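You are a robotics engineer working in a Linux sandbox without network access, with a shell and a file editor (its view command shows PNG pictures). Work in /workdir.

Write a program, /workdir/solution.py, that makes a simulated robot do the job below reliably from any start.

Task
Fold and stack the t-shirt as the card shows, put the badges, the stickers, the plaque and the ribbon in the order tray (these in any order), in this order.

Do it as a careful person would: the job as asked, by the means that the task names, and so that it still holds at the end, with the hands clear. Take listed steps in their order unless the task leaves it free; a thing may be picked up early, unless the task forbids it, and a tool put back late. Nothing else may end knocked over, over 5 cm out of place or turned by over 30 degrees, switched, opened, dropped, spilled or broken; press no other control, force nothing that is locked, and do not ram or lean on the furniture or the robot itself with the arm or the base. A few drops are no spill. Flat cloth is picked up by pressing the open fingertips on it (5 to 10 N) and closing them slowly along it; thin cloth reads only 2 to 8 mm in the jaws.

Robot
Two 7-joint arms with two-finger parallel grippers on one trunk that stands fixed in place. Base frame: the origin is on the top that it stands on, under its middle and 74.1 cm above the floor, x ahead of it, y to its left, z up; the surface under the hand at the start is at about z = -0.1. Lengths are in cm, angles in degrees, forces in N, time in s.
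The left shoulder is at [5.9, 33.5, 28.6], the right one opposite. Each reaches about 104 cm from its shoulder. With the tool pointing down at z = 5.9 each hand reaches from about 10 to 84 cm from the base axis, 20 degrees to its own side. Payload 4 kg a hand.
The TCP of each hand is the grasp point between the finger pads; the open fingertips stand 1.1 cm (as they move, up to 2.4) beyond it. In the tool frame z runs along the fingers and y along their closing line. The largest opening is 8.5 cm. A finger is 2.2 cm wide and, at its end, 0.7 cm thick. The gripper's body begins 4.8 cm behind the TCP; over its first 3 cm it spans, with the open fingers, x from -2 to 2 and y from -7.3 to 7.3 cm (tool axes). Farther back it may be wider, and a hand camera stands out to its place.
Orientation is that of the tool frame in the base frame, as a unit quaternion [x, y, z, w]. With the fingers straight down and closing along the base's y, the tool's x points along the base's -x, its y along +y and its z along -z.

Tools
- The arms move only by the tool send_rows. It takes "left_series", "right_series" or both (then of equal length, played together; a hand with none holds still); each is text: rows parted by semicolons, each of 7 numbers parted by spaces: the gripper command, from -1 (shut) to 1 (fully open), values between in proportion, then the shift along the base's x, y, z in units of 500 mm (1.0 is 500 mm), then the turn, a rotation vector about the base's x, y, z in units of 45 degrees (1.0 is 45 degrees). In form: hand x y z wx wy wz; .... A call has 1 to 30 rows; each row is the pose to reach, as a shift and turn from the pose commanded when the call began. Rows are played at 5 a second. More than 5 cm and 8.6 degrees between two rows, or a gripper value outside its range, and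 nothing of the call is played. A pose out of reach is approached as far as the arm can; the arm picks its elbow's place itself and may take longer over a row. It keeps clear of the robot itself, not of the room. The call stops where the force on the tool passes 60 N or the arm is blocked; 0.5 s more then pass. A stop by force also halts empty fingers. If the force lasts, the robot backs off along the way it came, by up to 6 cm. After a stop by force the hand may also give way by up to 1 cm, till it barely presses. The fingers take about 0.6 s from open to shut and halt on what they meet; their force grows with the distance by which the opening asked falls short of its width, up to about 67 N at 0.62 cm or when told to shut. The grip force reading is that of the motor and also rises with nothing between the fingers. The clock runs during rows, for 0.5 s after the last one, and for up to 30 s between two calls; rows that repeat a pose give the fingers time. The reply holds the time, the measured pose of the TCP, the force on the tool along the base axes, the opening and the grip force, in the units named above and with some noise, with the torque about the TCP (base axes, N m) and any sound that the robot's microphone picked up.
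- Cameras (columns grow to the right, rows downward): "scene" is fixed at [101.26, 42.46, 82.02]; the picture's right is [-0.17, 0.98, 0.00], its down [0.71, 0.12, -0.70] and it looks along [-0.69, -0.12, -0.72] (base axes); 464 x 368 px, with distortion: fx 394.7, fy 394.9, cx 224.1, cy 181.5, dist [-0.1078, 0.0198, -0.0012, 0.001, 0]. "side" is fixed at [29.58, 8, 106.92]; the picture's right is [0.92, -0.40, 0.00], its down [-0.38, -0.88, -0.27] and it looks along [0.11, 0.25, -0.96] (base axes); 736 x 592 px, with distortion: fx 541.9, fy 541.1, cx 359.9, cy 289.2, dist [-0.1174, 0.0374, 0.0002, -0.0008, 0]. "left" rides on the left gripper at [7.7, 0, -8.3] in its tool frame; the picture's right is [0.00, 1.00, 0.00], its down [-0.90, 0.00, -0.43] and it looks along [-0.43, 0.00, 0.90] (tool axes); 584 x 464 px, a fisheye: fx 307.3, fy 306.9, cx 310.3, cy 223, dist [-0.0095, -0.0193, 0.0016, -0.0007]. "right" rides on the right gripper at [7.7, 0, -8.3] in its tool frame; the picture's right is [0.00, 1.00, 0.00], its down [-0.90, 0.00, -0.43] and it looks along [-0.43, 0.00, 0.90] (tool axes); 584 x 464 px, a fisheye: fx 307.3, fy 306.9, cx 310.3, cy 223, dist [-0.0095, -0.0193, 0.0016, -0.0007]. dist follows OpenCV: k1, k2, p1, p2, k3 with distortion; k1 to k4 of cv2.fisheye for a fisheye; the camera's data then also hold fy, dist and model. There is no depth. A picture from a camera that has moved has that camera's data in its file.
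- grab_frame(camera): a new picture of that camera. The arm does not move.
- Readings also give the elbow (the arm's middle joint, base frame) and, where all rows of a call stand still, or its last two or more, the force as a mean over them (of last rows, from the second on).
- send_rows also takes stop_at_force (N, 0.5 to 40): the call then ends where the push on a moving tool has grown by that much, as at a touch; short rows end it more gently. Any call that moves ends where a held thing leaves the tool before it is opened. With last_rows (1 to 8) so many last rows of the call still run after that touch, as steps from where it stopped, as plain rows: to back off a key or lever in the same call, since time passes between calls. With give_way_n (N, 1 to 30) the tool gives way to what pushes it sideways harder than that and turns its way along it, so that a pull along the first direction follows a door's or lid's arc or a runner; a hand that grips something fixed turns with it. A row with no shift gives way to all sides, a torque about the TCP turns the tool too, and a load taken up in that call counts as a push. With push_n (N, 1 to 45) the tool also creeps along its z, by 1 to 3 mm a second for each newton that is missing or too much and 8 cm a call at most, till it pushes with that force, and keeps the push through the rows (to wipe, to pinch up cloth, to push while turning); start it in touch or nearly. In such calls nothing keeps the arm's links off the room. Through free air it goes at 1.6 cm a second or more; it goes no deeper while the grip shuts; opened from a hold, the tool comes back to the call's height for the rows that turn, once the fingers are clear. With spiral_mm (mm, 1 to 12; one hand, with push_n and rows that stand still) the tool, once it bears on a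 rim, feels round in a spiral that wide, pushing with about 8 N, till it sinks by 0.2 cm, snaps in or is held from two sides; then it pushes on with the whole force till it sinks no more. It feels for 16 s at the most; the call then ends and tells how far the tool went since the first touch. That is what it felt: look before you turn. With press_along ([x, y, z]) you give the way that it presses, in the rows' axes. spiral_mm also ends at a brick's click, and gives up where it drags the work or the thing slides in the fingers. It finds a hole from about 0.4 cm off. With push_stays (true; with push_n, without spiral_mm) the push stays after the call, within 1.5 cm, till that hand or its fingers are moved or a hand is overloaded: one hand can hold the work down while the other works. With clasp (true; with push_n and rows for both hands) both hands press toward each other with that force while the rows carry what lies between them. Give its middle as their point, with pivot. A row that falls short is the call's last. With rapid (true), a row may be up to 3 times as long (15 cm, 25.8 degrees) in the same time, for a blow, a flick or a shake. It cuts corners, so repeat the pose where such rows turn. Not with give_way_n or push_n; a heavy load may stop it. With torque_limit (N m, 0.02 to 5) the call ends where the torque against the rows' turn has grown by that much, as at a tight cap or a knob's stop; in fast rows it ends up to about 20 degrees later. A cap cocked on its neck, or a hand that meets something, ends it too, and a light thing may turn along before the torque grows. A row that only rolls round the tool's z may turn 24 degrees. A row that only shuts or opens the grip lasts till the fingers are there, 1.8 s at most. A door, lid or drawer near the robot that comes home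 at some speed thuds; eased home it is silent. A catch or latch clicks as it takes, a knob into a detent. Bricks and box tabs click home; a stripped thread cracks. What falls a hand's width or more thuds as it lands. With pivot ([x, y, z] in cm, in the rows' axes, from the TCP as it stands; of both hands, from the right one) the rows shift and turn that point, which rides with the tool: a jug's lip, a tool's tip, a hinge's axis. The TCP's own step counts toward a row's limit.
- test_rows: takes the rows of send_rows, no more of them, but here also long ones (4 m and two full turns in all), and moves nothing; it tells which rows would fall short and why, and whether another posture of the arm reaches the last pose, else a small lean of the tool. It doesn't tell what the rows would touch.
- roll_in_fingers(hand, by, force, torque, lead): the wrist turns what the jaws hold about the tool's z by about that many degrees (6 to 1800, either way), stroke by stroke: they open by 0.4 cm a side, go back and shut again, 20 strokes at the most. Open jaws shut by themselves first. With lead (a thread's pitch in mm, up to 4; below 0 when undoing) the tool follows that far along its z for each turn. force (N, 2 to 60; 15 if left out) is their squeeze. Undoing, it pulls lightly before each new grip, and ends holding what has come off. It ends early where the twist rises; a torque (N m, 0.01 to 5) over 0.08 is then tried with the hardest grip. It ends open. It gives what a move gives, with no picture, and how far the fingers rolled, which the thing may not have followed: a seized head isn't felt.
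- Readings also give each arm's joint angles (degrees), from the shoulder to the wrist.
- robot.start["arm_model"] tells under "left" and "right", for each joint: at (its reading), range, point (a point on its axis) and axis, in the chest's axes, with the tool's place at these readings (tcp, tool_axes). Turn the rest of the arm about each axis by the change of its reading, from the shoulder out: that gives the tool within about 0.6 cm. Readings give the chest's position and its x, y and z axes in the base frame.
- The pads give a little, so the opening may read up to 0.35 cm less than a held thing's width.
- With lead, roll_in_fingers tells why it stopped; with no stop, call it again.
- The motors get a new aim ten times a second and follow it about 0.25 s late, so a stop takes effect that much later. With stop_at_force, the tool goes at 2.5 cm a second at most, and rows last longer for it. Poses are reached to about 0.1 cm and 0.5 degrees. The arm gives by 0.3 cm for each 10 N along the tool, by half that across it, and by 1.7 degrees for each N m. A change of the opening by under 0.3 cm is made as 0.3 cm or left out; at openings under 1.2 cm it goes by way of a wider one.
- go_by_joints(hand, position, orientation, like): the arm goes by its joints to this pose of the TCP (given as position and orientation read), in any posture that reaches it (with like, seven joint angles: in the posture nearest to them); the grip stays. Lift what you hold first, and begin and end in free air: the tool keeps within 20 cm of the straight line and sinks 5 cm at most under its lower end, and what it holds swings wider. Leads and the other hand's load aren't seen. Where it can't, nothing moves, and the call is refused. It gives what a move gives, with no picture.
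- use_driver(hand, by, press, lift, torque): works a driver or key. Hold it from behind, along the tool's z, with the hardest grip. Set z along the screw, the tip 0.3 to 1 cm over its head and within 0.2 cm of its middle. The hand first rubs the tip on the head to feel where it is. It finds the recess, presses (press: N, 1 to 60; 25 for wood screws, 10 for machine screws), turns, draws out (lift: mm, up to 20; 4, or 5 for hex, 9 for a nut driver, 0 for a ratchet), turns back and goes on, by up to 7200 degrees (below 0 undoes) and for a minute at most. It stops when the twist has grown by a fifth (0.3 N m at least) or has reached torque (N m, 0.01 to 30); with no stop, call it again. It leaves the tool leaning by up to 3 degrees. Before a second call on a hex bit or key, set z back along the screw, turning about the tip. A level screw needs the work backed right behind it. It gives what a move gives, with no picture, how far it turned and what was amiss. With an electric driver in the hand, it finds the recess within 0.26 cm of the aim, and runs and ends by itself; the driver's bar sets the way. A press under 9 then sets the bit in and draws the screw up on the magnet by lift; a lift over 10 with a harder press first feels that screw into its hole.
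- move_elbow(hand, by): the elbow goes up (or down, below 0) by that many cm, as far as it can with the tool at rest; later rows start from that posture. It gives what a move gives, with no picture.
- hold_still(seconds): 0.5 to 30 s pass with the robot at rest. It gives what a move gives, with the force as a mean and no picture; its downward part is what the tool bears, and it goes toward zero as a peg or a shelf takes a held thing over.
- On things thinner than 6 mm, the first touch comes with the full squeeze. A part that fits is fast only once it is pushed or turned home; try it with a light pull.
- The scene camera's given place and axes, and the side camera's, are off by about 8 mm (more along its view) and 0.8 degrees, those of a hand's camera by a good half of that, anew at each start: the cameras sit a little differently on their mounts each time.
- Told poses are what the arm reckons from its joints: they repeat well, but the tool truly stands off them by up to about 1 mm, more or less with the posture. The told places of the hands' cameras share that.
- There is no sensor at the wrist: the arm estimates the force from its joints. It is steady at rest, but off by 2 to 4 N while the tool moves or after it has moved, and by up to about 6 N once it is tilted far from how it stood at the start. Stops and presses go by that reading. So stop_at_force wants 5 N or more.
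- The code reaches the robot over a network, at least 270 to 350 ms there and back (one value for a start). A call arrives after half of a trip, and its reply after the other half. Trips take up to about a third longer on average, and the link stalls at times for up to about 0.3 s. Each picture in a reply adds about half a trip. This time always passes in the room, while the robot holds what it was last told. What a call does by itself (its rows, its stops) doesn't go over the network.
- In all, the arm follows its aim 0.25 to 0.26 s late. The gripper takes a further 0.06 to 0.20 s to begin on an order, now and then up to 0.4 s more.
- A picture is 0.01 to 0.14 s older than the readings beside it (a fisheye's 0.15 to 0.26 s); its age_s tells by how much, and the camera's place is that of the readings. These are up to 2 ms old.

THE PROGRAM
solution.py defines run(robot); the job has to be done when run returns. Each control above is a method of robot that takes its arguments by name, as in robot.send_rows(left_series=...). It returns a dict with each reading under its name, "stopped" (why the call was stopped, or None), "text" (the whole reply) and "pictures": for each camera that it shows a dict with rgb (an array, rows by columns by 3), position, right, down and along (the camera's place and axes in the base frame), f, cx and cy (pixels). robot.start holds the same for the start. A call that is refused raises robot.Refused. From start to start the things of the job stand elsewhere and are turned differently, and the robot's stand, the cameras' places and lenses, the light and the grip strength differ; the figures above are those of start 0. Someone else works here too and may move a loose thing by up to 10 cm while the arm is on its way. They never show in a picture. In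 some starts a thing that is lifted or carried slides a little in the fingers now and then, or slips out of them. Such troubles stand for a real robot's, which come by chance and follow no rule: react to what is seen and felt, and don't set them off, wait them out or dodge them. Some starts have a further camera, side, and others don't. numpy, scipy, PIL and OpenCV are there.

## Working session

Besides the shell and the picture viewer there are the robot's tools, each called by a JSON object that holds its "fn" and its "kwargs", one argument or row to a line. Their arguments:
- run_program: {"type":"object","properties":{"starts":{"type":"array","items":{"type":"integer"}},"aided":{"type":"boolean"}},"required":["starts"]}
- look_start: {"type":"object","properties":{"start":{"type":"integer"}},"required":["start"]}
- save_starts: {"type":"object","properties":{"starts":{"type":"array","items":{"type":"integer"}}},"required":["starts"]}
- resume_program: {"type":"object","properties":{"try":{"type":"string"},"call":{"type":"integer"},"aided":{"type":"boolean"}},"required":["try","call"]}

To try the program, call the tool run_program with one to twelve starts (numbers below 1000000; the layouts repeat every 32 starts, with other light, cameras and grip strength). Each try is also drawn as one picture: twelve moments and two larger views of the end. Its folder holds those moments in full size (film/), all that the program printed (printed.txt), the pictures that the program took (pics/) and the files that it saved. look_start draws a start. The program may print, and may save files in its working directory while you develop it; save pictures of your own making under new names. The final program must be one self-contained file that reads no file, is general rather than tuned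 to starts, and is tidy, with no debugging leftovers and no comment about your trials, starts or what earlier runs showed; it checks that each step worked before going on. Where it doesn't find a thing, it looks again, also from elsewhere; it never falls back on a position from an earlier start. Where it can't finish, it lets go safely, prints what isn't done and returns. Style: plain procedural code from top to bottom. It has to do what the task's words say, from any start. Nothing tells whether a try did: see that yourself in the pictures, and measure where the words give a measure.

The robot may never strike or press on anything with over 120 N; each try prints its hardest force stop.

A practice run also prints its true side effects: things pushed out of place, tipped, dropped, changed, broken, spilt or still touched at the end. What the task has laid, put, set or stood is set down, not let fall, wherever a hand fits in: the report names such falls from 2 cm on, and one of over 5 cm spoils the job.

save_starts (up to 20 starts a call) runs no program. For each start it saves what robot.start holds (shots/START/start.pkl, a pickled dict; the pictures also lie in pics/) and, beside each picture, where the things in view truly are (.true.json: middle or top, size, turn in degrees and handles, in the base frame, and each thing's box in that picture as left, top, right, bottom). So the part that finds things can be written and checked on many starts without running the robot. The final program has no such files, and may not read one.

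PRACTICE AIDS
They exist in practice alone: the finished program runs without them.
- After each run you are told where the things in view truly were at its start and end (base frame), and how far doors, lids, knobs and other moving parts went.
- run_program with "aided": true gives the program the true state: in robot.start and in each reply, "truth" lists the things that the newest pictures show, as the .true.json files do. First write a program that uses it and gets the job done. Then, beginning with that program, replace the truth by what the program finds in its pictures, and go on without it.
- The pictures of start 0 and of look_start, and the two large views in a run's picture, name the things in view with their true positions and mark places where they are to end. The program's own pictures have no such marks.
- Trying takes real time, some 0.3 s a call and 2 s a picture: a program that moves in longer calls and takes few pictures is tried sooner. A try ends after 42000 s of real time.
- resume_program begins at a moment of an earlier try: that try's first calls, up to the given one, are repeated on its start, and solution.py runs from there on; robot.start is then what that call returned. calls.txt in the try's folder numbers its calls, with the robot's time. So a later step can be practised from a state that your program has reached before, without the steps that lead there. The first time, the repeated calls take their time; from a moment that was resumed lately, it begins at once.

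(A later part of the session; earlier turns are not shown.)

```bash
cd /workdir/dev && cat p3.py p5.py
```

```text
# ---------------------------------------------------------------- finding the things

ITEMS = ("ribbon", "plaque", "stickers", "badges")  # by their hues, from purple through red to yellow
# For each thing: its colour, the least and the most area that it covers, and the height of its outline.
looks = {"shirt": (GREEN, 120, 2000, 0.4), "pile": (GREEN, 250, 900, 3.0), "tray": (BLUE, 200, 600, 3.1)}
things = {}
FOUR_SIDES, TWO_SIDES = (135, 45, -45, -135), (45, -45)


def patches(mask, grid):
    mask = cv2.morphologyEx(np.uint8(mask), cv2.MORPH_CLOSE, np.ones((3, 3)))
    return [grid[c[:, 0, 1], c[:, 0, 0]] for c in cv2.findContours(mask, cv2.RETR_EXTERNAL, cv2.CHAIN_APPROX_NONE)[0] if len(c) > 12]


def hull_of(outline):
    return cv2.convexHull(np.float32(outline[:, :2]))


def area_of(outline):
    return cv2.contourArea(hull_of(outline))


def distance_from(outline, points):
    """How far points lie outside the convex hull of an outline; below 0 inside."""
    corners = hull_of(outline)[:, 0]
    sides = unit(np.roll(corners, -1, 0) - corners)
    normals = np.c_[sides[:, 1], -sides[:, 0]]
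    return (points[..., :2] @ normals.T - (normals * corners).sum(1)).max(-1)


def box_of(outline):
    """Middle, direction of the long side, length and width of the tightest rectangle round an outline."""
    middle, sides, angle = cv2.minAreaRect(hull_of(outline))
    return on_table(np.r_[middle, 0]), toward(np.float64(angle + 90 * (sides[1] > sides[0]))), max(sides), min(sides)


def note_card(marks):
    """The card is the steep plane with the most marks. The arms keep off it and off whatever is behind it."""
    marks = marks[(marks[:, 2] > 3) & (marks[:, 2] < 45) & (np.linalg.norm(marks, axis=1) < 130)]
    if len(marks) < 60:
        return
    a, b, c = marks[np.random.default_rng(0).integers(len(marks), size=(3, 400))]
    normals = unit(np.cross(b - a, c - a) + 1e-9)
    within = (np.abs(marks @ normals.T - (normals * a).sum(1)) < 0.6) & (np.abs(normals[:, 2]) < 0.55)
    marks = marks[within[:, within.sum(0).argmax()]]
    if len(marks) < 60:
        return
    marks = marks[cKDTree(marks).query(marks, 3)[0][:, -1] < 4]
    middle = marks.mean(0)
    normal = np.linalg.svd(marks - middle, full_matrices=False)[2][2]
    back = unit(normal * [1, 1, 0]) * np.sign(normal[:2] @ middle[:2])
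    side, slope = right_of(back), UP - back * normal[2] / (normal @ back)
    across = (marks - middle) @ side
    foot = middle - slope * middle[2] + np.outer(np.linspace(across.min() - 2, across.max() + 2, 12), side)
    room["back"], room["card"] = back, np.r_[foot - 2.5 * back, foot + 20 * back]
    room["obstacles"]["card"] = spheres(np.concatenate([foot + slope * z + 2.5 * back for z in np.linspace(2, 28, 7)]), 3.2)
    room["obstacles"]["wall"] = half_space(foot[0] + 32 * slope, -back, 4.0)


def note_things(views):
    """Picks the things out of the patches of colour on which the views agree."""
    grid = grid_about(on_table(25 * toward(0), 1.8), toward(0), 95, 0.4)
    within_reach = np.min([np.linalg.norm(grid - arms[hand]["foot"], axis=-1) for hand in HANDS], 0) < 92
    searched = within_reach & ((grid - room["card"][0]) @ room["back"] < 18) & (distance_from(room["card"], grid) > 0)

    def sized(mask, least, most):
        return [p for p in patches(mask & searched, grid) if least < area_of(p) < most and box_of(p)[2] < 3.6 * box_of(p)[3]]

    hues = np.arange(258, 425, 6)
    green, blue, *bright = shares(views, grid, [GREEN, BLUE] + [(hue, 9, 0.4) for hue in hues])[0]
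    cloth, trays = sized(green > 0.6, *looks["shirt"][1:3]), sized(blue > 0.6, *looks["tray"][1:3])
    squareness = lambda p: area_of(p) / np.prod(box_of(p)[2:])
    if len(cloth) < 2 or not trays:
        return
    things["pile"], things["tray"] = max(cloth, key=squareness), max(trays, key=squareness)
    things["shirt"] = max((p for p in cloth if p is not things["pile"]), key=area_of)
    small, chosen = [], []
    for hue, share in zip(hues, bright):
        for patch in sized(share > 0.55, 7, 45) + sized(share > 0.8, 7, 45):
            outside = distance_from(patch, grid)
            if box_of(patch)[2] < 9 and share[outside < 0].max() > 0.85 and share[np.abs(outside - 3) < 1].mean() < 0.22:
                small.append((share[outside < 0].sum(), hue, patch))
    for _, hue, patch in sorted(small, key=lambda entry: -entry[0]):
        if all(distance_from(taken, patch.mean(0)) > 0.5 for taken in cloth + [entry[1] for entry in chosen]):
            chosen.append((hue, patch))
    chosen.sort(key=lambda entry: sum(distance_from(things[name], entry[1].mean(0)) for name in ("pile", "tray")))
    if len(chosen) >= len(ITEMS):
        for name, (hue, patch) in zip(ITEMS, sorted(chosen[:len(ITEMS)], key=lambda entry: entry[0])):
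            things[name], looks[name] = patch, ((hue, 15, 0.3), 9, 60, 2.5)


def keep_off(names):
    """Makes the rims of these things obstacles for the arms."""
    rims = [on_table(things[name][::max(round(len(things[name]) / box_of(things[name])[2]), 1)], 2.4) for name in names]
    room["obstacles"]["things"] = spheres(np.concatenate(rims + [np.zeros((0, 3))]), 0.9, 2.0)


def plan_round(spot, closing, rolls, hands=HANDS, leans=np.zeros((4, 2))):
    """A stroke that rolls a hand above a spot, so that its camera looks from several sides."""
    strokes = [plan([[station(spot, closing + way * roll, lean, twist=60, tilt=20) for roll, lean in zip(rolls, leans)]], hands) for way in (1, -1)]
    effort = lambda stroke: stroke["cost"] + sum(np.abs(joints[0] - now["joints"][h]).max() for h, joints in stroke["joints"].items()) / 300
    return min(strokes, key=effort)


def look_round(robot, stroke):
    (hand, poses), = stroke["poses"].items()
    views = [snap(robot, hand)]
    for start, end in zip(stroke["marks"], stroke["marks"][1:]):
        move(robot, {hand: [(pose, FULLY_OPEN) for pose in poses[start + 1:end + 1]]})
        views.append(snap(robot, hand))
    return views


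def survey(robot):
    """Looks all round with both hands, from further places if need be. Returns the views."""
    views = [snap(robot, hand) for hand in HANDS]
    between = np.mean([now["pose"][hand][1, 3] for hand in HANDS])
    for ahead, aside, height in ((30, between, 36), (36, between / 3, 42), (28, 1.4 * between, 42)):
        rounds = {}
        for hand, sign in zip(HANDS, (1, -1)):
            spot, leans = np.array([ahead, aside + 19 * sign, height]), np.array([[0, 0], [-14, 0], [0, 0], [-8, -10 * sign]])
            stroke = plan_round(spot, heading(spot - arms[hand]["foot"]) + 90, FOUR_SIDES, [hand], leans)
            if stroke["cost"] < 10:
                rounds[hand] = stroke
        travel(robot, {hand: stroke["joints"][hand][0] for hand, stroke in rounds.items()})
        for stroke in rounds.values():
            views += look_round(robot, stroke)
        note_card(calibrate(views))
        if "card" in room:
            note_things(views)
        if ITEMS[0] in things:
            return views
    raise Trouble("not all things of the job are to be seen")


def open_hands(robot, hands=HANDS):
    ways = {hand: [(now["pose"][hand], FULLY_OPEN)] for hand in hands if now["opening"][hand] < FULLY_OPEN}
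    if ways:
        move(robot, ways)


def trace(views, name, height=None):
    """A thing's outline near its last known place, or None; and whether all of it is seen."""
    colour, least, most, usual = looks[name]
    last, _, length, _ = box_of(things[name])
    grid = grid_about(on_table(last, height or usual), toward(0), length / 2 + 16, 0.1 if name in ITEMS else 0.15)
    (share,), seen = shares(views, grid, [colour])
    found = [p for p in patches(share > min(0.5 + 0.03 * len(views), 0.75), grid) if least / 2 < area_of(p) < most]
    if name in ITEMS:
        found = [p for p in found if all(distance_from(things[n], p.mean(0)) > -0.5 for n in ITEMS + ("pile",) if n != name)]
    if not found:
        return None, False
    outline = min(found, key=lambda p: (np.linalg.norm(p.mean(0) - last) + 10) / area_of(p))
    rim = grid[seen & ~ndimage.binary_erosion(seen, iterations=2)]
    return outline, area_of(outline) > least and np.sum(cKDTree(rim).query(outline)[0] < 0.2) < 3


def look_at(robot, name, above, rolls=FOUR_SIDES, height=None):
    """Measures a thing's outline from above, with further looks until all of it is seen. Returns the views."""
    last, lengthwise, _, _ = box_of(things[name])
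    views, aim = [], last
    open_hands(robot)
    for attempt in range(6):
        stroke = plan_round(on_table(aim, above), heading(lengthwise) + 45, rolls)
        if stroke["cost"] < 20:
            get_ready(robot, stroke)
            views += look_round(robot, stroke)
        outline, whole = trace(views, name, height) if views else (None, False)
        if outline is None:
            views, aim, above = [], last + 10 * toward(137.0 * attempt), min(above + 6, 42)
        elif whole and np.linalg.norm(box_of(outline)[0] - aim) < above / 4 or attempt >= 2:
            things[name] = outline
            return views
        else:
            views, aim, rolls = [], box_of(outline)[0], FOUR_SIDES
    raise Trouble(f"the {name} cannot be found")


def has_moved(view, name, least_share):
    """Whether a view shows that a thing no longer lies where it was measured."""
    middle, _, length, _ = box_of(things[name])
    grid = grid_about(on_table(middle, looks[name][3]), toward(0), length / 2 + 4, 0.2)
    (shown,), seen = shares([view], grid, [(looks[name][0][0], 70 if name in ITEMS else 180, 0.15)])
    inside = seen & (distance_from(things[name], grid) < -0.3)
    print("   fill", name, inside.sum(), "%.2f" % shown[inside].mean())
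    return inside.sum() > 50 and shown[inside].mean() < least_share


def leeway_on_table(points):
    """How far points are from all that stands on the table, except the shirt. The table is known to reach
    as far as things stand on it."""
    ring = toward(np.arange(0, 360, 30))
    standing = [things[name] for name in things if name != "shirt"] + [5.2 * ring] + [arms[h]["foot"] + 6.2 * ring for h in HANDS]
    axes = np.array([room["back"], -room["back"], right_of(room["back"]), -right_of(room["back"])])
    edges = (np.concatenate(standing + [room["card"][:12] + 6 * room["back"]]) @ axes.T).max(0)
    return np.min([(edges - points @ axes.T).min(-1) + 1] + [distance_from(p, points) for p in standing + [room["card"]]], 0)


def feel_table(robot):
    """Touches a bare spot near the shirt with shut fingers, to learn the table's height."""
    spots = grid_about(things["shirt"].mean(0), toward(0), 30, 2).reshape(-1, 3)
    bare = np.minimum(leeway_on_table(spots), distance_from(things["shirt"], spots))
    spot = spots[np.argmin(5 * np.maximum(9 - bare, 0) + np.linalg.norm(spots - 32 * toward(0), axis=1))]
    stroke = plan([[station(on_table(spot, height), 0, twist=200, tilt=5) for height in (HOVER + 3, 0)]])
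    get_ready(robot, stroke)
    (hand, poses), = stroke["poses"].items()
    move(robot, {hand: [(shifted(poses[-1], 2 * UP), 0)]})
    move(robot, {hand: [(shifted(poses[-1], -2.5 * UP), 0)]}, pace=0.16, stop_at_force=7)
    touched, pose, push = now["reply"]["stopped"], measured_pose(hand), now["reply"][hand + "_ft_force"][2]
    print("touch", hand, pose[:3, 3].tolist(), pose[2, :2].tolist(), push, touched)
    move(robot, {hand: [(shifted(pose, UP), 0), (poses[0], FULLY_OPEN)]})
    if not touched:
        raise Trouble("the table was not felt")
    room["table"] = pose[2, 3] - abs(pose[2, 0])


# ---------------------------------------------------------------- the order tray

TIP_HEIGHT = 0.7
CARRY_HEIGHT = 4.7
CARTON_GRIP, FIRM_GRIP = 1.6, 5.0


def finger_points(middle, closing, opening):
    """Points that cover both fingers, seen from above."""
    across, along = np.meshgrid([-1.1, 0, 1.1], np.outer([-1, 1], opening / 2 + np.array([0, 1.3])).ravel())
    return middle + along.reshape(-1, 1) * toward(closing) + across.reshape(-1, 1) * toward(closing + 90)


def grips_on(name):
    """Ways to grip an item, the roomiest first: the fingers' leeway, the heading of the closing line, the item's width."""
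    middle, lengthwise, length, width = box_of(things[name])
    is_round = area_of(things[name]) < 0.86 * length * width and length < 1.25 * width
    grips = []
    for turn in range(0, 180, 15) if is_round else (90, 0):
        closing = heading(lengthwise) + turn
        size = np.ptp(things[name] @ toward(closing))
        fingers = finger_points(middle, closing, size + 1)
        leeway = min(distance_from(things[n], fingers).min() for n in things if n != name)
        if size < FULLY_OPEN - 0.9:
            grips.append((min(leeway, 1.5 if is_round or turn else 0.1), closing, size))
    return sorted(grips, reverse=True)


def places_in_tray(name, closing, size, placed):
    """Pairs of a place and a turn at which the item and the fingers fit into the tray, with the most room left over first."""
    middle, lengthwise, length, width = box_of(things["tray"])
    lengthwise = lengthwise * np.sign(lengthwise @ (middle - room["card"].mean(0)))
    centre = box_of(things[name])[0]
    shape = np.r_[things[name][::6], finger_points(centre, closing, size + 0.4), [centre]] - centre
    spots = grid_about(middle, lengthwise, length / 2, 0.5).reshape(-1, 3)
    options = []
    for quarter in range(4):
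        turn = wrap(heading(lengthwise) + 90 * quarter - closing)
        covered = spots[:, None] + Rotation.from_euler("z", turn, degrees=True).apply(shape)
        leeway = np.min([-distance_from(things["tray"], covered) - 0.5] + [distance_from(things[n], covered) for n in placed], (0, 2))
        offsets = covered - middle
        costs = 20 * np.maximum(1.2 - leeway, 0) ** 2 - (offsets @ lengthwise).min(1) - 0.3 * (offsets @ right_of(lengthwise)).min(1)
        options.append((costs.min() + abs(turn) / 100, spots[np.argmin(costs)], turn))
    return sorted(options, key=lambda option: option[0])


def placing_track(place, closing):
    return [station(on_table(place, height), closing, twist=4, tilt=4) for height in (TIP_HEIGHT + CARRY_HEIGHT, TIP_HEIGHT, HOVER)]


def item_stroke(name, placed):
    """An item that stands beside the pile is first taken past it."""
    middle, options = box_of(things[name])[0], []
    past = middle + room["back"] * max(((things["pile"] - middle) @ room["back"]).max() + 3, 0)
    for leeway, closing, size in grips_on(name)[:4]:
        for cost, place, turn in places_in_tray(name, closing, size, placed)[:3]:
            stroke = plan([placing_track(middle, closing)[::-1] + placing_track(past, closing)[:1] + placing_track(place, closing + turn)])
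            stroke.update(size=size, opening=min(size + 1 + 2 * np.clip(leeway, 0, 0.6), FULLY_OPEN), turn=turn, place=place)
            options.append((stroke["cost"] + cost - 8 * leeway, stroke))
    if not options:
        raise Trouble(f"the {name} cannot be gripped")
    return min(options, key=lambda option: option[0])[1]


def grip_gently(robot, hand, size, force):
    """Shuts the fingers until they press with a force. Returns whether they hold something of the expected size.
    The gripper makes no change as small as one of these steps, so each goes by way of a wider opening."""
    for opening in np.arange(size, max(size - 2, 1.2), -force / 32):
        move(robot, {hand: [(now["pose"][hand], opening + wider) for wider in (0.52, 0.52, 0, 0)]})
        print("   grip %.2f" % opening, now["reply"][hand + "_width"], now["reply"][hand + "_gripper_force"])
        if now["reply"][hand + "_gripper_force"] > force and robot.hold_still(seconds=0.5)[hand + "_gripper_force"] > 0.7 * force:
            return now["reply"][hand + "_width"] < size + 0.9
    return False


def lower(robot, hand, pose):
    """Lowers a held item until it bears on something. Returns whether it came down as far as the pose."""
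    move(robot, {hand: [(shifted(pose, -0.5 * UP), now["opening"][hand])]}, pace=0.35, stop_at_force=6)
    return now["pose"][hand][2, 3] < pose[2, 3] + 1.6


def let_go_and_rise(robot, hand):
    pose, loose = now["pose"][hand], min(max(now["reply"][hand + "_width"] + 0.9, 2), FULLY_OPEN)
    rise = max(room["table"] + HOVER - pose[2, 3], 1) * UP
    move(robot, {hand: [(pose, loose)] * 3 + [(shifted(pose, rise / 3), loose), (shifted(pose, rise), loose)]}, pace=[1, 1, 1, 2, 4])


def put_in_tray(robot, name, placed, least_share):
    """One try at taking an item to a free place in the tray. It is put back if that place turns out not to be free."""
    stroke, middle = item_stroke(name, placed), box_of(things[name])[0]
    (hand, poses), = stroke["poses"].items()
    _, down, lifted, _, over, set_down, _ = stroke["marks"]
    print(name, hand, "cost %.1f" % stroke["cost"], middle, np.array(box_of(things[name])[2:] + (stroke["size"], stroke["opening"], stroke["turn"])), stroke["place"])
    get_ready(robot, stroke)
    move(robot, {hand: [(shifted(poses[down], 7.5 * UP), FULLY_OPEN)]})
    if has_moved(snap(robot, hand), name, least_share):
        raise Trouble(f"the {name} has been moved")
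    move(robot, {hand: [(shifted(poses[down], height * UP), stroke["opening"]) for height in (7.5, 7.5, 6, 4)]})
    move(robot, {hand: [(shifted(poses[down], -0.3 * UP), stroke["opening"])]}, stop_at_force=10)
    if now["reply"]["stopped"] or not grip_gently(robot, hand, stroke["size"], CARTON_GRIP if name == "badges" else FIRM_GRIP):
        raise Trouble(f"the fingers missed the {name}")
    way = [(pose, now["opening"][hand]) for pose in poses[lifted:over + 1]]
    move(robot, {hand: way}, pace=2.5)
    if not has_moved(snap(robot, hand), "tray", least_share) and lower(robot, hand, poses[set_down]):
        things[name] = stroke["place"] + Rotation.from_euler("z", stroke["turn"], degrees=True).apply(things[name] - middle)
    else:
        move(robot, {hand: way[::-1]}, pace=2.5)
        lower(robot, hand, poses[down])
    show("down")
    let_go_and_rise(robot, hand)


def in_tray(name):
    return distance_from(things["tray"], things[name]).max() < 0.3


def fill_tray(robot):
    for name in ITEMS:
        look_at(robot, name, HOVER + 3)
    tried = []
    for _ in range(3 * len(ITEMS)):
        views = look_at(robot, "tray", 24, TWO_SIDES)
        placed = [name for name in ITEMS if in_tray(name)]
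        if len(placed) == len(ITEMS):
            keep("tray", views, box_of(things["tray"])[0] - 22 * room["back"], room["back"])
            return
        name = max((n for n in ITEMS[::-1] if n not in placed), key=lambda n: min(grips_on(n)[0][0], 0.6))
        try:
            tried.append(name)
            put_in_tray(robot, name, placed, 0.6 / tried.count(name))  # glare can hide much of a thing that has not moved
        except Trouble as trouble:
            print("Trying again:", trouble)
            for hand in HANDS:
                let_go_and_rise(robot, hand)
        look_at(robot, name, HOVER + 3)
    raise Trouble("not all things would go into the tray")
```

```bash
cd /workdir/dev && cat p4.py
```

```text
# ---------------------------------------------------------------- strokes with the cloth

# How cloth is pinched: the opening, how far the hand tips outward as it shuts, and how deep it presses.
THIN, SLEEVE, THICK = (3.4, 0, 0.13), (4.0, 0, 0.13), (7.5, 18, 0.25)
HEM_SHORT, GRIP_DEEP, GRIP_HALF, STACK_LEAN, STACK_DRAG, STACK_END, SWEEP, OVER = 4.9, 4.3, 6.6, 50, 3.0, 1.6, 0.3, 0.0


def pinch_stations(spot, inward, pinch):
    """The inner finger is set on the spot and stays there, while the outer one scoops the cloth up against it.
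    On many layers the hand tips outward as it shuts, so that the outer finger stays on the table."""
    outer, closing = spot - (pinch[0] - 1.5) * inward, heading(inward)
    return [station(on_table(spot - 2 * inward, HOVER + 1), closing, twist=25, tilt=25)] + [
        station(tip, closing, -inward * pinch[1] * share, twist=12, tilt=8 if pinch is THICK else 15, level=True)
        for tip, share in ((outer, 0.37), (spot, 1))]


def laying_tracks(spots, inwards, drawn_in, ends, way, descent, lean, pinch=THIN):
    """Both hands pinch the cloth at spots, lift it (moving by drawn_in) till it hangs free, carry it over and lay it
    down along way, so that they finish at ends. The descent lists how far before and above the ends they pass."""
    spots, ends = on_table(np.array(spots)), np.array(ends)
    turn = wrap(heading(ends[1] - ends[0]) - heading(spots[1] - spots[0]))
    descent = [ends.mean(0) - way * back + UP * height for back, height in descent + [(-1, HOVER + 1)]]
    lifted = (spots.mean(0) + drawn_in) * [1, 1, 0] + descent[0] * UP
    over = (lifted + descent[0]) / 2 + 1.5 * UP
    over[0] = max(over[0], 30 * min(np.linalg.norm(descent[0] - lifted) / 40, 1))
    path = [(spots.mean(0) + (lifted - spots.mean(0)) * [0.3, 0.3, 0.45], 0, 0, 0), (lifted, 0.15, 1, 0), (over, 0.6, 1, 0)]
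    path += [(middle, 1, 1, share) for middle, share in zip(descent, (0, 0, 0.5, 1, 1, 1, 0.7))]
    tracks = []
    for spot, end, inward in zip(spots, ends, inwards):
        tracks.append(pinch_stations(spot, inward, pinch))
        first, last = spot - spots.mean(0), end - ends.mean(0)
        for middle, turned, spread, share in path:
            span = np.linalg.norm(first) + spread * (np.linalg.norm(last) - np.linalg.norm(first))
            tip = middle + span * toward(heading(first) + turned * turn)
            tracks[-1].append(station(tip, heading(inward) + turned * turn, way * lean * share, 50 - 25 * share, 50 - 20 * share))
    return tracks


def folding_track(spot, end, rise, last_height, inward=None, pinch=THIN):
    """A hand pinches the cloth at spot and takes it over to end in an arc."""
    way = (end - spot) * [1, 1, 0]
    inward = unit(way) if inward is None else inward
    arc = [spot + way * along + UP * (last_height + np.linalg.norm(way) * rise * up)
           for along, up in ((0.12, 0.55), (0.4, 1), (0.72, 0.8), (0.95, 0.25), (1, 0))]
    arc += [arc[-1] + 3 * unit(way) + 1.5 * UP, on_table(end + 3 * unit(way), HOVER + 1)]
    return pinch_stations(spot, inward, pinch) + [station(tip, heading(inward), twist=22, tilt=25) for tip in arc]


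def shake_out_tracks(tips, hem, forwards):
    """The sleeves stick out of the heap on both sides. The shirt hangs a little askew from them."""
    across = unit((tips[1] - tips[0]) * [1, 1, 0])
    ends = hem + np.array([(22.7, 16.4), (28.4, -19.2)]) @ [forwards, right_of(forwards)]
    descent = [(29.5, 34), (29, 27.5), (14, 13), (1, 2), (0, 0.8), (-3, 2.3)]
    return laying_tracks([tips[0] + 4.2 * across, tips[1] - 3.9 * across], [across, -across], 0 * UP, ends,
                         right_of(unit(ends[1] - ends[0])), descent, 0, SLEEVE)


def hem_lift_tracks(corners, inward, hem, forwards, length):
    """The first corner is to become the right one."""
    across = unit(corners[1] - corners[0])
    inward = unit(inward - across * (inward @ across))
    spots = [corners[0] + 2 * inward + 1.5 * across, corners[1] + 2 * inward - 1.5 * across]
    ends = [hem + 1.7 * forwards + right_of(forwards) * sign * (np.linalg.norm(spots[1] - spots[0]) - 1) for sign in (0.5, -0.5)]
    descent = [(length - 0.5, length + 2.5), (length - 1, length - 4), (0.45 * length, 0.42 * length), (1, 2), (0, 0.8), (-3, 2.3)]
    return laying_tracks(spots, [inward] * 2, 18 * inward, ends, -forwards, descent, 15)


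def side_fold_tracks(sleeve, corner, hem, forwards, width, above_corner):
    outward = right_of(forwards) * np.sign((corner - hem) @ right_of(forwards))
    spots = [sleeve - 2.8 * outward, corner - 2 * outward + above_corner * forwards]
    return [folding_track(spot, spot - 2 * outward * ((spot - hem) @ outward - crease), 0.36, 0.7)
            for spot, crease in zip(spots, (width / 2 - 0.2, width / 2 - 0.5))]


def hem_fold_tracks(corners, collar, forwards):
    """The first corner is the right one."""
    side = right_of(forwards)
    spots = [corner + 2.2 * forwards - 2 * sign * side for corner, sign in zip(corners, (1, -1))]
    return [folding_track(spot, collar - HEM_SHORT * forwards + side * sign * ((spots[0] - spots[1]) @ side), 0.42, 1.3)
            for spot, sign in zip(spots, (0.5, -0.5))]


def stacking_tracks(fold, forwards, to_shoulders, pile, short=0):
    """Takes the packet by both shoulders and lays it on the pile the other way up, with its fold so much short of the pile's."""
    hang, drag = to_shoulders - GRIP_DEEP, 0.5 if short else STACK_DRAG
    spots = [fold + hang * forwards + GRIP_HALF * sign * right_of(forwards) for sign in (1, -1)]
    middle = pile["fold"] + UP * pile["height"] + (hang + OVER + short) * pile["forwards"]
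    ends = [middle - GRIP_HALF * sign * right_of(pile["forwards"]) for sign in (1, -1)]
    descent = [(hang + drag, hang + 4.5), (hang + drag - 0.5, hang - 2), (0.38 * hang, 0.58 * hang), (1, STACK_END + 1.2), (0, STACK_END), (-6.5, STACK_END + SWEEP)]
    return laying_tracks(spots, [-forwards] * 2, -0.7 * hang * forwards, ends, pile["forwards"], descent, STACK_LEAN, THICK)


def easiest(choices, finely=True):
    """Plans the first of several choices (a dict of tracks), and further ones only while the stroke is hard."""
    best = {"effort": np.inf}
    for rank, (choice, tracks) in enumerate(choices.items()):
        drawback = 4 * np.sqrt(rank)
        if drawback + 3 < best["effort"]:
            stroke = plan(tracks, finely=finely)
            best = min(best, dict(stroke, choice=choice, effort=stroke["cost"] + drawback), key=lambda s: s["effort"])
    return best


def seated(pose, opening, by=0 * UP):
    """A step of a way at which the lower fingertip is at the pose's height. Fingers draw back as they open."""
    lowest = abs(pose[2, 0]) + abs(pose[2, 1]) * (opening / 2 + 0.5) - 0.024 * max(opening - 1.3, 0) ** 2
    return shifted(pose, by + UP * lowest), opening


def holding(hand):
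    return now["reply"][hand + "_width"] > 0.06


def layers_left_behind(robot, outward):
    """Whether both hands, having raised an edge of the shirt and drawn it inward, see some of it still lying there."""
    middle = np.mean([now["pose"][hand][:3, 3] for hand in HANDS], 0)
    grid = grid_about(on_table(middle, 1), outward, 14, 0.2)
    beyond = ((grid - middle) @ outward > 3.3) & (distance_from(things["shirt"], grid) < 1)
    return all(shares([dict(snap(robot, hand), clear=1)], grid, [GREEN])[0][0][beyond].sum() > 60 for hand in HANDS)


def carry_cloth(robot, stroke, pinch, pace):
    """Runs a stroke. Returns False, with the cloth put back where it lay, if the hands have not got hold of all its layers."""
    opening, _, press = pinch
    print("stroke cost %.1f" % stroke["cost"], *[np.degrees(np.arccos(-stroke["poses"][h][stroke["marks"], 2, 2])).round() for h in stroke["poses"]])
    move(robot, {hand: [(now["pose"][hand], THIN[0])] for hand in stroke["poses"]})
    get_ready(robot, stroke)
    down, first, raised, last, cleared = stroke["marks"][[1, 2, 3, -3, -2]]
    scoop, lift, give_up, carry, release = {}, {}, {}, {}, {}
    for hand, poses in stroke["poses"].items():
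        outward = unit(poses[down, :3, 3] - poses[first, :3, 3])
        sideways = poses[first, :3, 1] * np.sign(poses[first, :3, 1] @ outward) * [1, 1, 0]
        closing = [(opening, 5), (opening, 1.3), (opening, -0.05)] + [(width, -press) for width in np.linspace(opening, 1.3, round(0.85 * opening))]
        scoop[hand] = [seated(part_way(poses[first], pose_from(poses[down, :3, :3], poses[first, :3, 3]), np.interp(width, [1.3, opening], [0, 1])),
                              width, UP * height + sideways * width / 2)
                       for width, height in closing + [(0, 0.05 - press), (0, -0.05), (0, 0), (0, 1.2)]]
        lift[hand] = [seated(pose, 0) for pose in poses[first + 1:raised + 1]]
        give_up[hand] = [seated(poses[first], width, outward * along + UP * up) for width, along, up in ((0, 0, 1.2), (2, 0.1, 1.2), (2, 1, 1.3), (2, 3, 2.7))]
        give_up[hand] += [(poses[0], 2)]
        carry[hand] = [seated(pose, 0) for pose in poses[raised + 1:last + 1]]
        away = unit((poses[cleared] - poses[last])[:3, 3] * [1, 1, 0])
        release[hand] = [seated(poses[last], 2, away * along + UP * up) for along, up in ((0.1, 0), (0.5, 0), (1, 0.1))]
        release[hand] += [seated(poses[cleared], 2), (poses[-1], 2)]
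    move(robot, scoop)
    show("pinched")
    if all(map(holding, scoop)):
        move(robot, lift, pace)
        if pinch is THICK and len(scoop) == 2: show("packet1")
        if all(map(holding, scoop)) and not (pinch is THICK and len(scoop) == 2 and layers_left_behind(robot, outward)):
            move(robot, carry, pace)
            show("carried")
            move(robot, release, [4, 4, 4, 1.5, 4.5])
            return True
        move(robot, {hand: way[::-1] for hand, way in lift.items()}, pace)
    show("GIVE UP")
    move(robot, give_up, [pace, 4, 4, 1.5, 4.5])
    return False


# ---------------------------------------------------------------- the shirt

def print_on(views, outline, height):
    """The points within an outline of cloth that show the print."""
    grid = grid_about(on_table(outline.mean(0), height), toward(0), 30, 0.2)
    (green,), seen = shares(views, grid, [GREEN])
    return grid[seen & (distance_from(outline, grid) < -1.5) & (green < 0.3)]


def measure_pile(robot):
    """The print lies toward the fold, away from the collar."""
    printed = print_on(look_at(robot, "pile", 25), things["pile"], 3.3)
    if len(printed) < 200:
        raise Trouble("the print on the pile is not to be seen")
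    middle, along, _, _ = box_of(things["pile"])
    forwards = max((along, -along, right_of(along), -right_of(along)), key=lambda way: way @ (middle - printed.mean(0)))
    length, width = np.ptp(things["pile"] @ forwards), np.ptp(things["pile"] @ right_of(forwards))
    pile = {"fold": middle - forwards * length / 2, "forwards": forwards, "length": length, "width": width, "height": 3.7}
    descents = {short: [track[-7:] for track in stacking_tracks(middle, forwards, length - 1, pile, short)] for short in (0, 3, 5, 7, 9)}
    pile["short"] = easiest(descents)["choice"]
    return pile


def best_place(edge, pinched, strokes_at):
    """Finds the middle of the hem and the direction of the collar for which the shirt lies on bare table and the strokes
    are easy. Its right edge and the spots that will be pinched there are given along and across from the hem's middle."""
    cells = grid_about(on_table(35 * toward(0)), toward(0), 80, 1)
    leeway = leeway_on_table(cells)
    middles = cells[(leeway > 12) & (cells[..., 0] > 10)]
    levels = np.linspace(0, edge[-1][0], 25)
    cloth = np.array([(level, share * np.interp(level, *edge.T)) for level in levels for share in np.linspace(-1, 1, 5 if level else 15)])
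    options = []
    for forwards in toward(heading(room["back"]) + np.arange(0, 360, 10)):
        hems = middles - levels.mean() * forwards

        def lack(points, wanted):
            covered = hems[:, None] + points @ [forwards, right_of(forwards)] - cells[0, 0]
            return np.maximum(wanted - ndimage.map_coordinates(leeway, [covered[..., 0], -covered[..., 1]], order=1, cval=-9), 0)

        crowded = 0.3 * lack(cloth, 4).max(1) ** 3
        guess = crowded + 0.12 * (lack(np.r_[pinched, np.multiply(pinched, [1, -1])], 10) ** 2).sum(1)
        guess += np.linalg.norm(middles - 38 * toward(0), axis=1) / 10
        for _ in range(3):
            k = np.argmin(guess)
            options.append((guess[k], crowded[k], hems[k], forwards))
            guess[np.linalg.norm(hems - hems[k], axis=1) < 3] = np.inf
    best = (80, None, None); n = 0
    for guess, crowded, hem, forwards in sorted(options, key=lambda option: option[0])[:60]:
        strokes = list(strokes_at(hem, forwards))
        costs = np.zeros(len(strokes))
        for finely, k in itertools.product((False, True), range(len(strokes))):
            if crowded + costs.sum() < best[0] - 1:
                costs[k] = easiest(strokes[k], finely)["effort"]; n += 1
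        if crowded + costs.sum() < best[0] - 1:
            best, bp = (crowded + costs.sum(), hem, forwards), np.r_[guess, crowded, costs]
    if best[1] is None:
        raise Trouble("there is no room to lay out the shirt")
    print("place %.1f" % best[0], best[1], ((heading(best[2]) - heading(room["back"])) % 360).round(), np.array(bp), n)
    return best[1:]


def hem_corners_at(hem, forwards, width):
    return hem + np.outer([0.5, -0.5], right_of(forwards) * width)


def strip_at(hem, forwards, start, end, width):
    return np.array([corner + forwards * along for corner in hem_corners_at(hem, forwards, width) for along in np.linspace(start, end, 9)])


def free_pulls(outline, forwards, distances):
    """Those of the distances by which cloth can be pulled along its length and still lie on bare table."""
    return [0] + [by for by in distances if leeway_on_table(outline + by * forwards).min() > 1.5]


def side_fold_choices(sleeve, corner, hem, forwards, width):
    return {above: side_fold_tracks(sleeve, corner, hem, forwards, width, above) for above in (1.6, 4, 7)}


def hem_fold_choices(corners, collar, forwards):
    hem = np.mean(corners, 0)
    strip = strip_at(hem, forwards, 0, (collar - hem) @ forwards, np.linalg.norm(corners[0] - corners[1]))
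    return {by: hem_fold_tracks(corners + by * forwards, collar + by * forwards, forwards) for by in free_pulls(strip, forwards, (5, -5, 10, -10))}


def stacking_choices(fold, forwards, to_shoulders, pile):
    packet = strip_at(fold, forwards, 0, to_shoulders, pile["width"])
    return {by: stacking_tracks(fold + by * forwards, forwards, to_shoulders, pile, pile["short"]) for by in free_pulls(packet, forwards, (-8, -16))}


def folding_place(pile, lying=None):
    length, width = 2 * pile["length"], pile["width"]

    def strokes_at(hem, forwards):
        corners = hem_corners_at(hem, forwards, 1.7 * width)
        yield {0: hem_lift_tracks(*(lying or (corners, forwards)), hem, forwards, length)}
        for corner in corners:
            yield side_fold_choices(hem + 1.45 * (corner - hem) + 0.7 * length * forwards, corner, hem, forwards, width)
        yield stacking_choices(hem + forwards * length / 2, forwards, length / 2 - 1, pile)
        yield hem_fold_choices(hem_corners_at(hem, forwards, width), hem + length * forwards, forwards)

    edge = np.array([(0, 0.87), (0.58, 0.87), (0.66, 1.18), (0.85, 1.05), (1, 0.3)]) * [length, width]
    return best_place(edge, [(1, 0.82 * width), (0.7 * length, 1.1 * width)], strokes_at)


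def shaking_place(tips, hem, forwards, pile):
    length, width = 2 * pile["length"], pile["width"]

    def strokes_at(at, way):
        yield {0: hem_lift_tracks(hem_corners_at(at, way, 1.7 * width), way, hem, forwards, length)}
        yield {0: shake_out_tracks(tips, at, way)}

    return best_place(np.array([(0, 0.87), (0.5, 0.87), (0.66, 1.1)]) * [length, width], [(1, 0.82 * width)], strokes_at)


def sleeve_tips(heap):
    apart = np.linalg.norm(heap[:, None] - heap, axis=-1)
    return sorted(heap[list(np.unravel_index(apart.argmax(), apart.shape))], key=lambda tip: tip @ right_of(room["back"]))


def extreme(outline, way):
    """Where an outline reaches farthest in a direction."""
    reach = outline @ unit(way)
    return on_table(outline[reach > reach.max() - 0.25].mean(0))


def edge_point(through, way):
    """Where a line through a point leaves the shirt."""
    offsets = things["shirt"] - through
    aside = np.abs(offsets @ right_of(way))
    return on_table(through + way * (offsets[aside < aside.min() + 0.5] @ way).max())


def hem_corners(forwards):
    return np.array([extreme(things["shirt"], sign * right_of(forwards) - forwards) for sign in (1, -1)])


def body_axis(outline, forwards, start, end):
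    """A point on the middle line between the side edges, level with the outline's near end, and that line's direction."""
    along, across = outline @ forwards, outline @ right_of(forwards)
    levels = along.min() + np.linspace(start, end, 12)
    middles = [(band.min() + band.max()) / 2 for band in (across[np.abs(along - level) < 0.5] for level in levels)]
    line = np.polyfit(levels, middles, 1)
    point = on_table(along.min() * forwards + np.polyval(line, along.min()) * right_of(forwards))
    return point, unit(forwards + line[0] * right_of(forwards))


def work_cloth(robot, plan_stroke, pinch, pace):
    """Plans a stroke for the shirt as it lies and runs it. Where a hand gets no hold, looks and tries again."""
    for _ in range(3):
        if carry_cloth(robot, plan_stroke(), pinch, pace):
            return
        look_at(robot, "shirt", 36)
    raise Trouble("the fingers get no hold of the shirt")


def pull(robot, shift):
    """Pulls the folded shirt over the table by the middle of its leading edge."""
    way = unit(shift)

    def plan_stroke():
        spot = edge_point(box_of(things["shirt"])[0], way) - 2.2 * way
        return plan([folding_track(spot, spot + shift, 0, 0.9, -way)])

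    work_cloth(robot, plan_stroke, THIN, 2)
    things["shirt"] = things["shirt"] + shift


def lay_out(robot, pile):
    """Shakes the heap out and lays the shirt face down. Returns the direction of its collar."""
    length = 2 * pile["length"]
    hem, forwards = folding_place(pile)
    at, way = shaking_place(sleeve_tips(things["shirt"]), hem, forwards, pile)
    work_cloth(robot, lambda: plan(shake_out_tracks(sleeve_tips(things["shirt"]), at, way)), SLEEVE, 4)
    things["shirt"] = strip_at(at, way, 0, 32, 44)
    keep("lay1", look_at(robot, "shirt", 38), at, way)
    if plan(hem_lift_tracks(hem_corners(way), way, hem, forwards, length))["cost"] > 12:
        hem, forwards = folding_place(pile, (hem_corners(way), way))
    work_cloth(robot, lambda: plan(hem_lift_tracks(hem_corners(way), way, hem, forwards, length)), THIN, 3.8)
    things["shirt"] = strip_at(hem, forwards, 0, length, 42)
    keep("lay2", look_at(robot, "shirt", 42), hem, forwards)
    return forwards


def fold_sides(robot, forwards, pile):
    hem, forwards = body_axis(things["shirt"], forwards, 4, 20)
    collar = np.array([extreme(things["shirt"], forwards + slope * right_of(forwards)) for slope in (0.2, -0.2)])
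    print("collar", (collar - hem) @ right_of(forwards), (collar - hem) @ forwards)
    if 7 < np.linalg.norm(collar[0] - collar[1]) < 13:
        forwards = unit(collar.mean(0) - hem)
    for k, outward in enumerate((right_of(forwards), -right_of(forwards))):
        def plan_stroke():
            upper = things["shirt"][(things["shirt"] - hem) @ forwards > pile["length"]]
            return easiest(side_fold_choices(extreme(upper, outward), hem_corners(forwards)[k], hem, forwards, pile["width"]))

        work_cloth(robot, plan_stroke, THIN, 3)
        keep("side", look_at(robot, "shirt", 38), hem, forwards)
    return body_axis(things["shirt"], forwards, 3, 2 * pile["length"] - 6)[1]


def fold_hem(robot, forwards, pile):
    def choices():
        hem = edge_point(body_axis(things["shirt"], forwards, 5, 2 * pile["length"] - 6)[0], -forwards)
        corners = []
        for outward in (right_of(forwards), -right_of(forwards)):
            side = edge_point(hem + 3.5 * forwards, outward)
            corners.append(side - forwards * np.clip((side - edge_point(side - 2.5 * outward, -forwards)) @ forwards, 2, 3.8))
        return hem_fold_choices(np.array(corners), hem + forwards * ((things["shirt"] - hem) @ forwards).max(), forwards)

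    by = easiest(choices())["choice"]
    if by:
        pull(robot, by * forwards)
        keep("pull", look_at(robot, "shirt", 38), things["shirt"].mean(0) - 22 * forwards, forwards)
    work_cloth(robot, lambda: plan(choices()[0]), THIN, 3)
    middle = box_of(things["shirt"])[0]
    things["shirt"] = strip_at(middle, forwards, 0, pile["length"], pile["width"])
    keep("hem", look_at(robot, "shirt", 25, FOUR_SIDES, 0.9), middle - 11 * forwards, forwards)


def stack(robot, forwards, pile):
    def choices():
        fold, along = body_axis(things["shirt"], forwards, 3, 17)
        to_shoulders = min((edge_point(point, along) - fold) @ along for point in hem_corners_at(fold, along, 2 * GRIP_HALF + 2))
        print("packet", fold, heading(along), np.array([to_shoulders, np.ptp(things["shirt"] @ along), np.ptp(things["shirt"] @ right_of(along))]))
        return stacking_choices(fold, along, max(to_shoulders, np.ptp(things["shirt"] @ along) - 3), pile)

    by = easiest(choices())["choice"]
    if by:
        pull(robot, by * forwards)
        keep("pull", look_at(robot, "shirt", 25, FOUR_SIDES, 0.9), things["shirt"].mean(0) - 22 * forwards, forwards)
    work_cloth(robot, lambda: plan(choices()[0]), THICK, 3)
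    forwards = pile["forwards"]
    for _ in range(3):
        keep("end", look_at(robot, "pile", 27, FOUR_SIDES, 4.8), pile["fold"] - 11 * forwards, forwards)
        along = (things["pile"] - pile["fold"]) @ forwards
        overhang = along.min() + along.max() - pile["length"]
        print("overhang %.1f %.1f" % (along.min(), overhang))
        if overhang < 1.4:
            return
        end = pile["fold"] + UP * (pile["height"] + 1) + 3.5 * forwards
        carry_cloth(robot, plan([folding_track(end + 1.15 * overhang * forwards, end, 0.1, 1, forwards, THICK)]), THICK, 2)


def fold_shirt(robot, views):
    things["shirt"] = trace(views, "shirt")[0]
    keep_off(ITEMS + ("tray", "pile"))
    pile = measure_pile(robot)
    print(pile)
    forwards = fold_sides(robot, lay_out(robot, pile), pile)
    fold_hem(robot, forwards, pile)
    stack(robot, forwards, pile)
    keep_off(())
```

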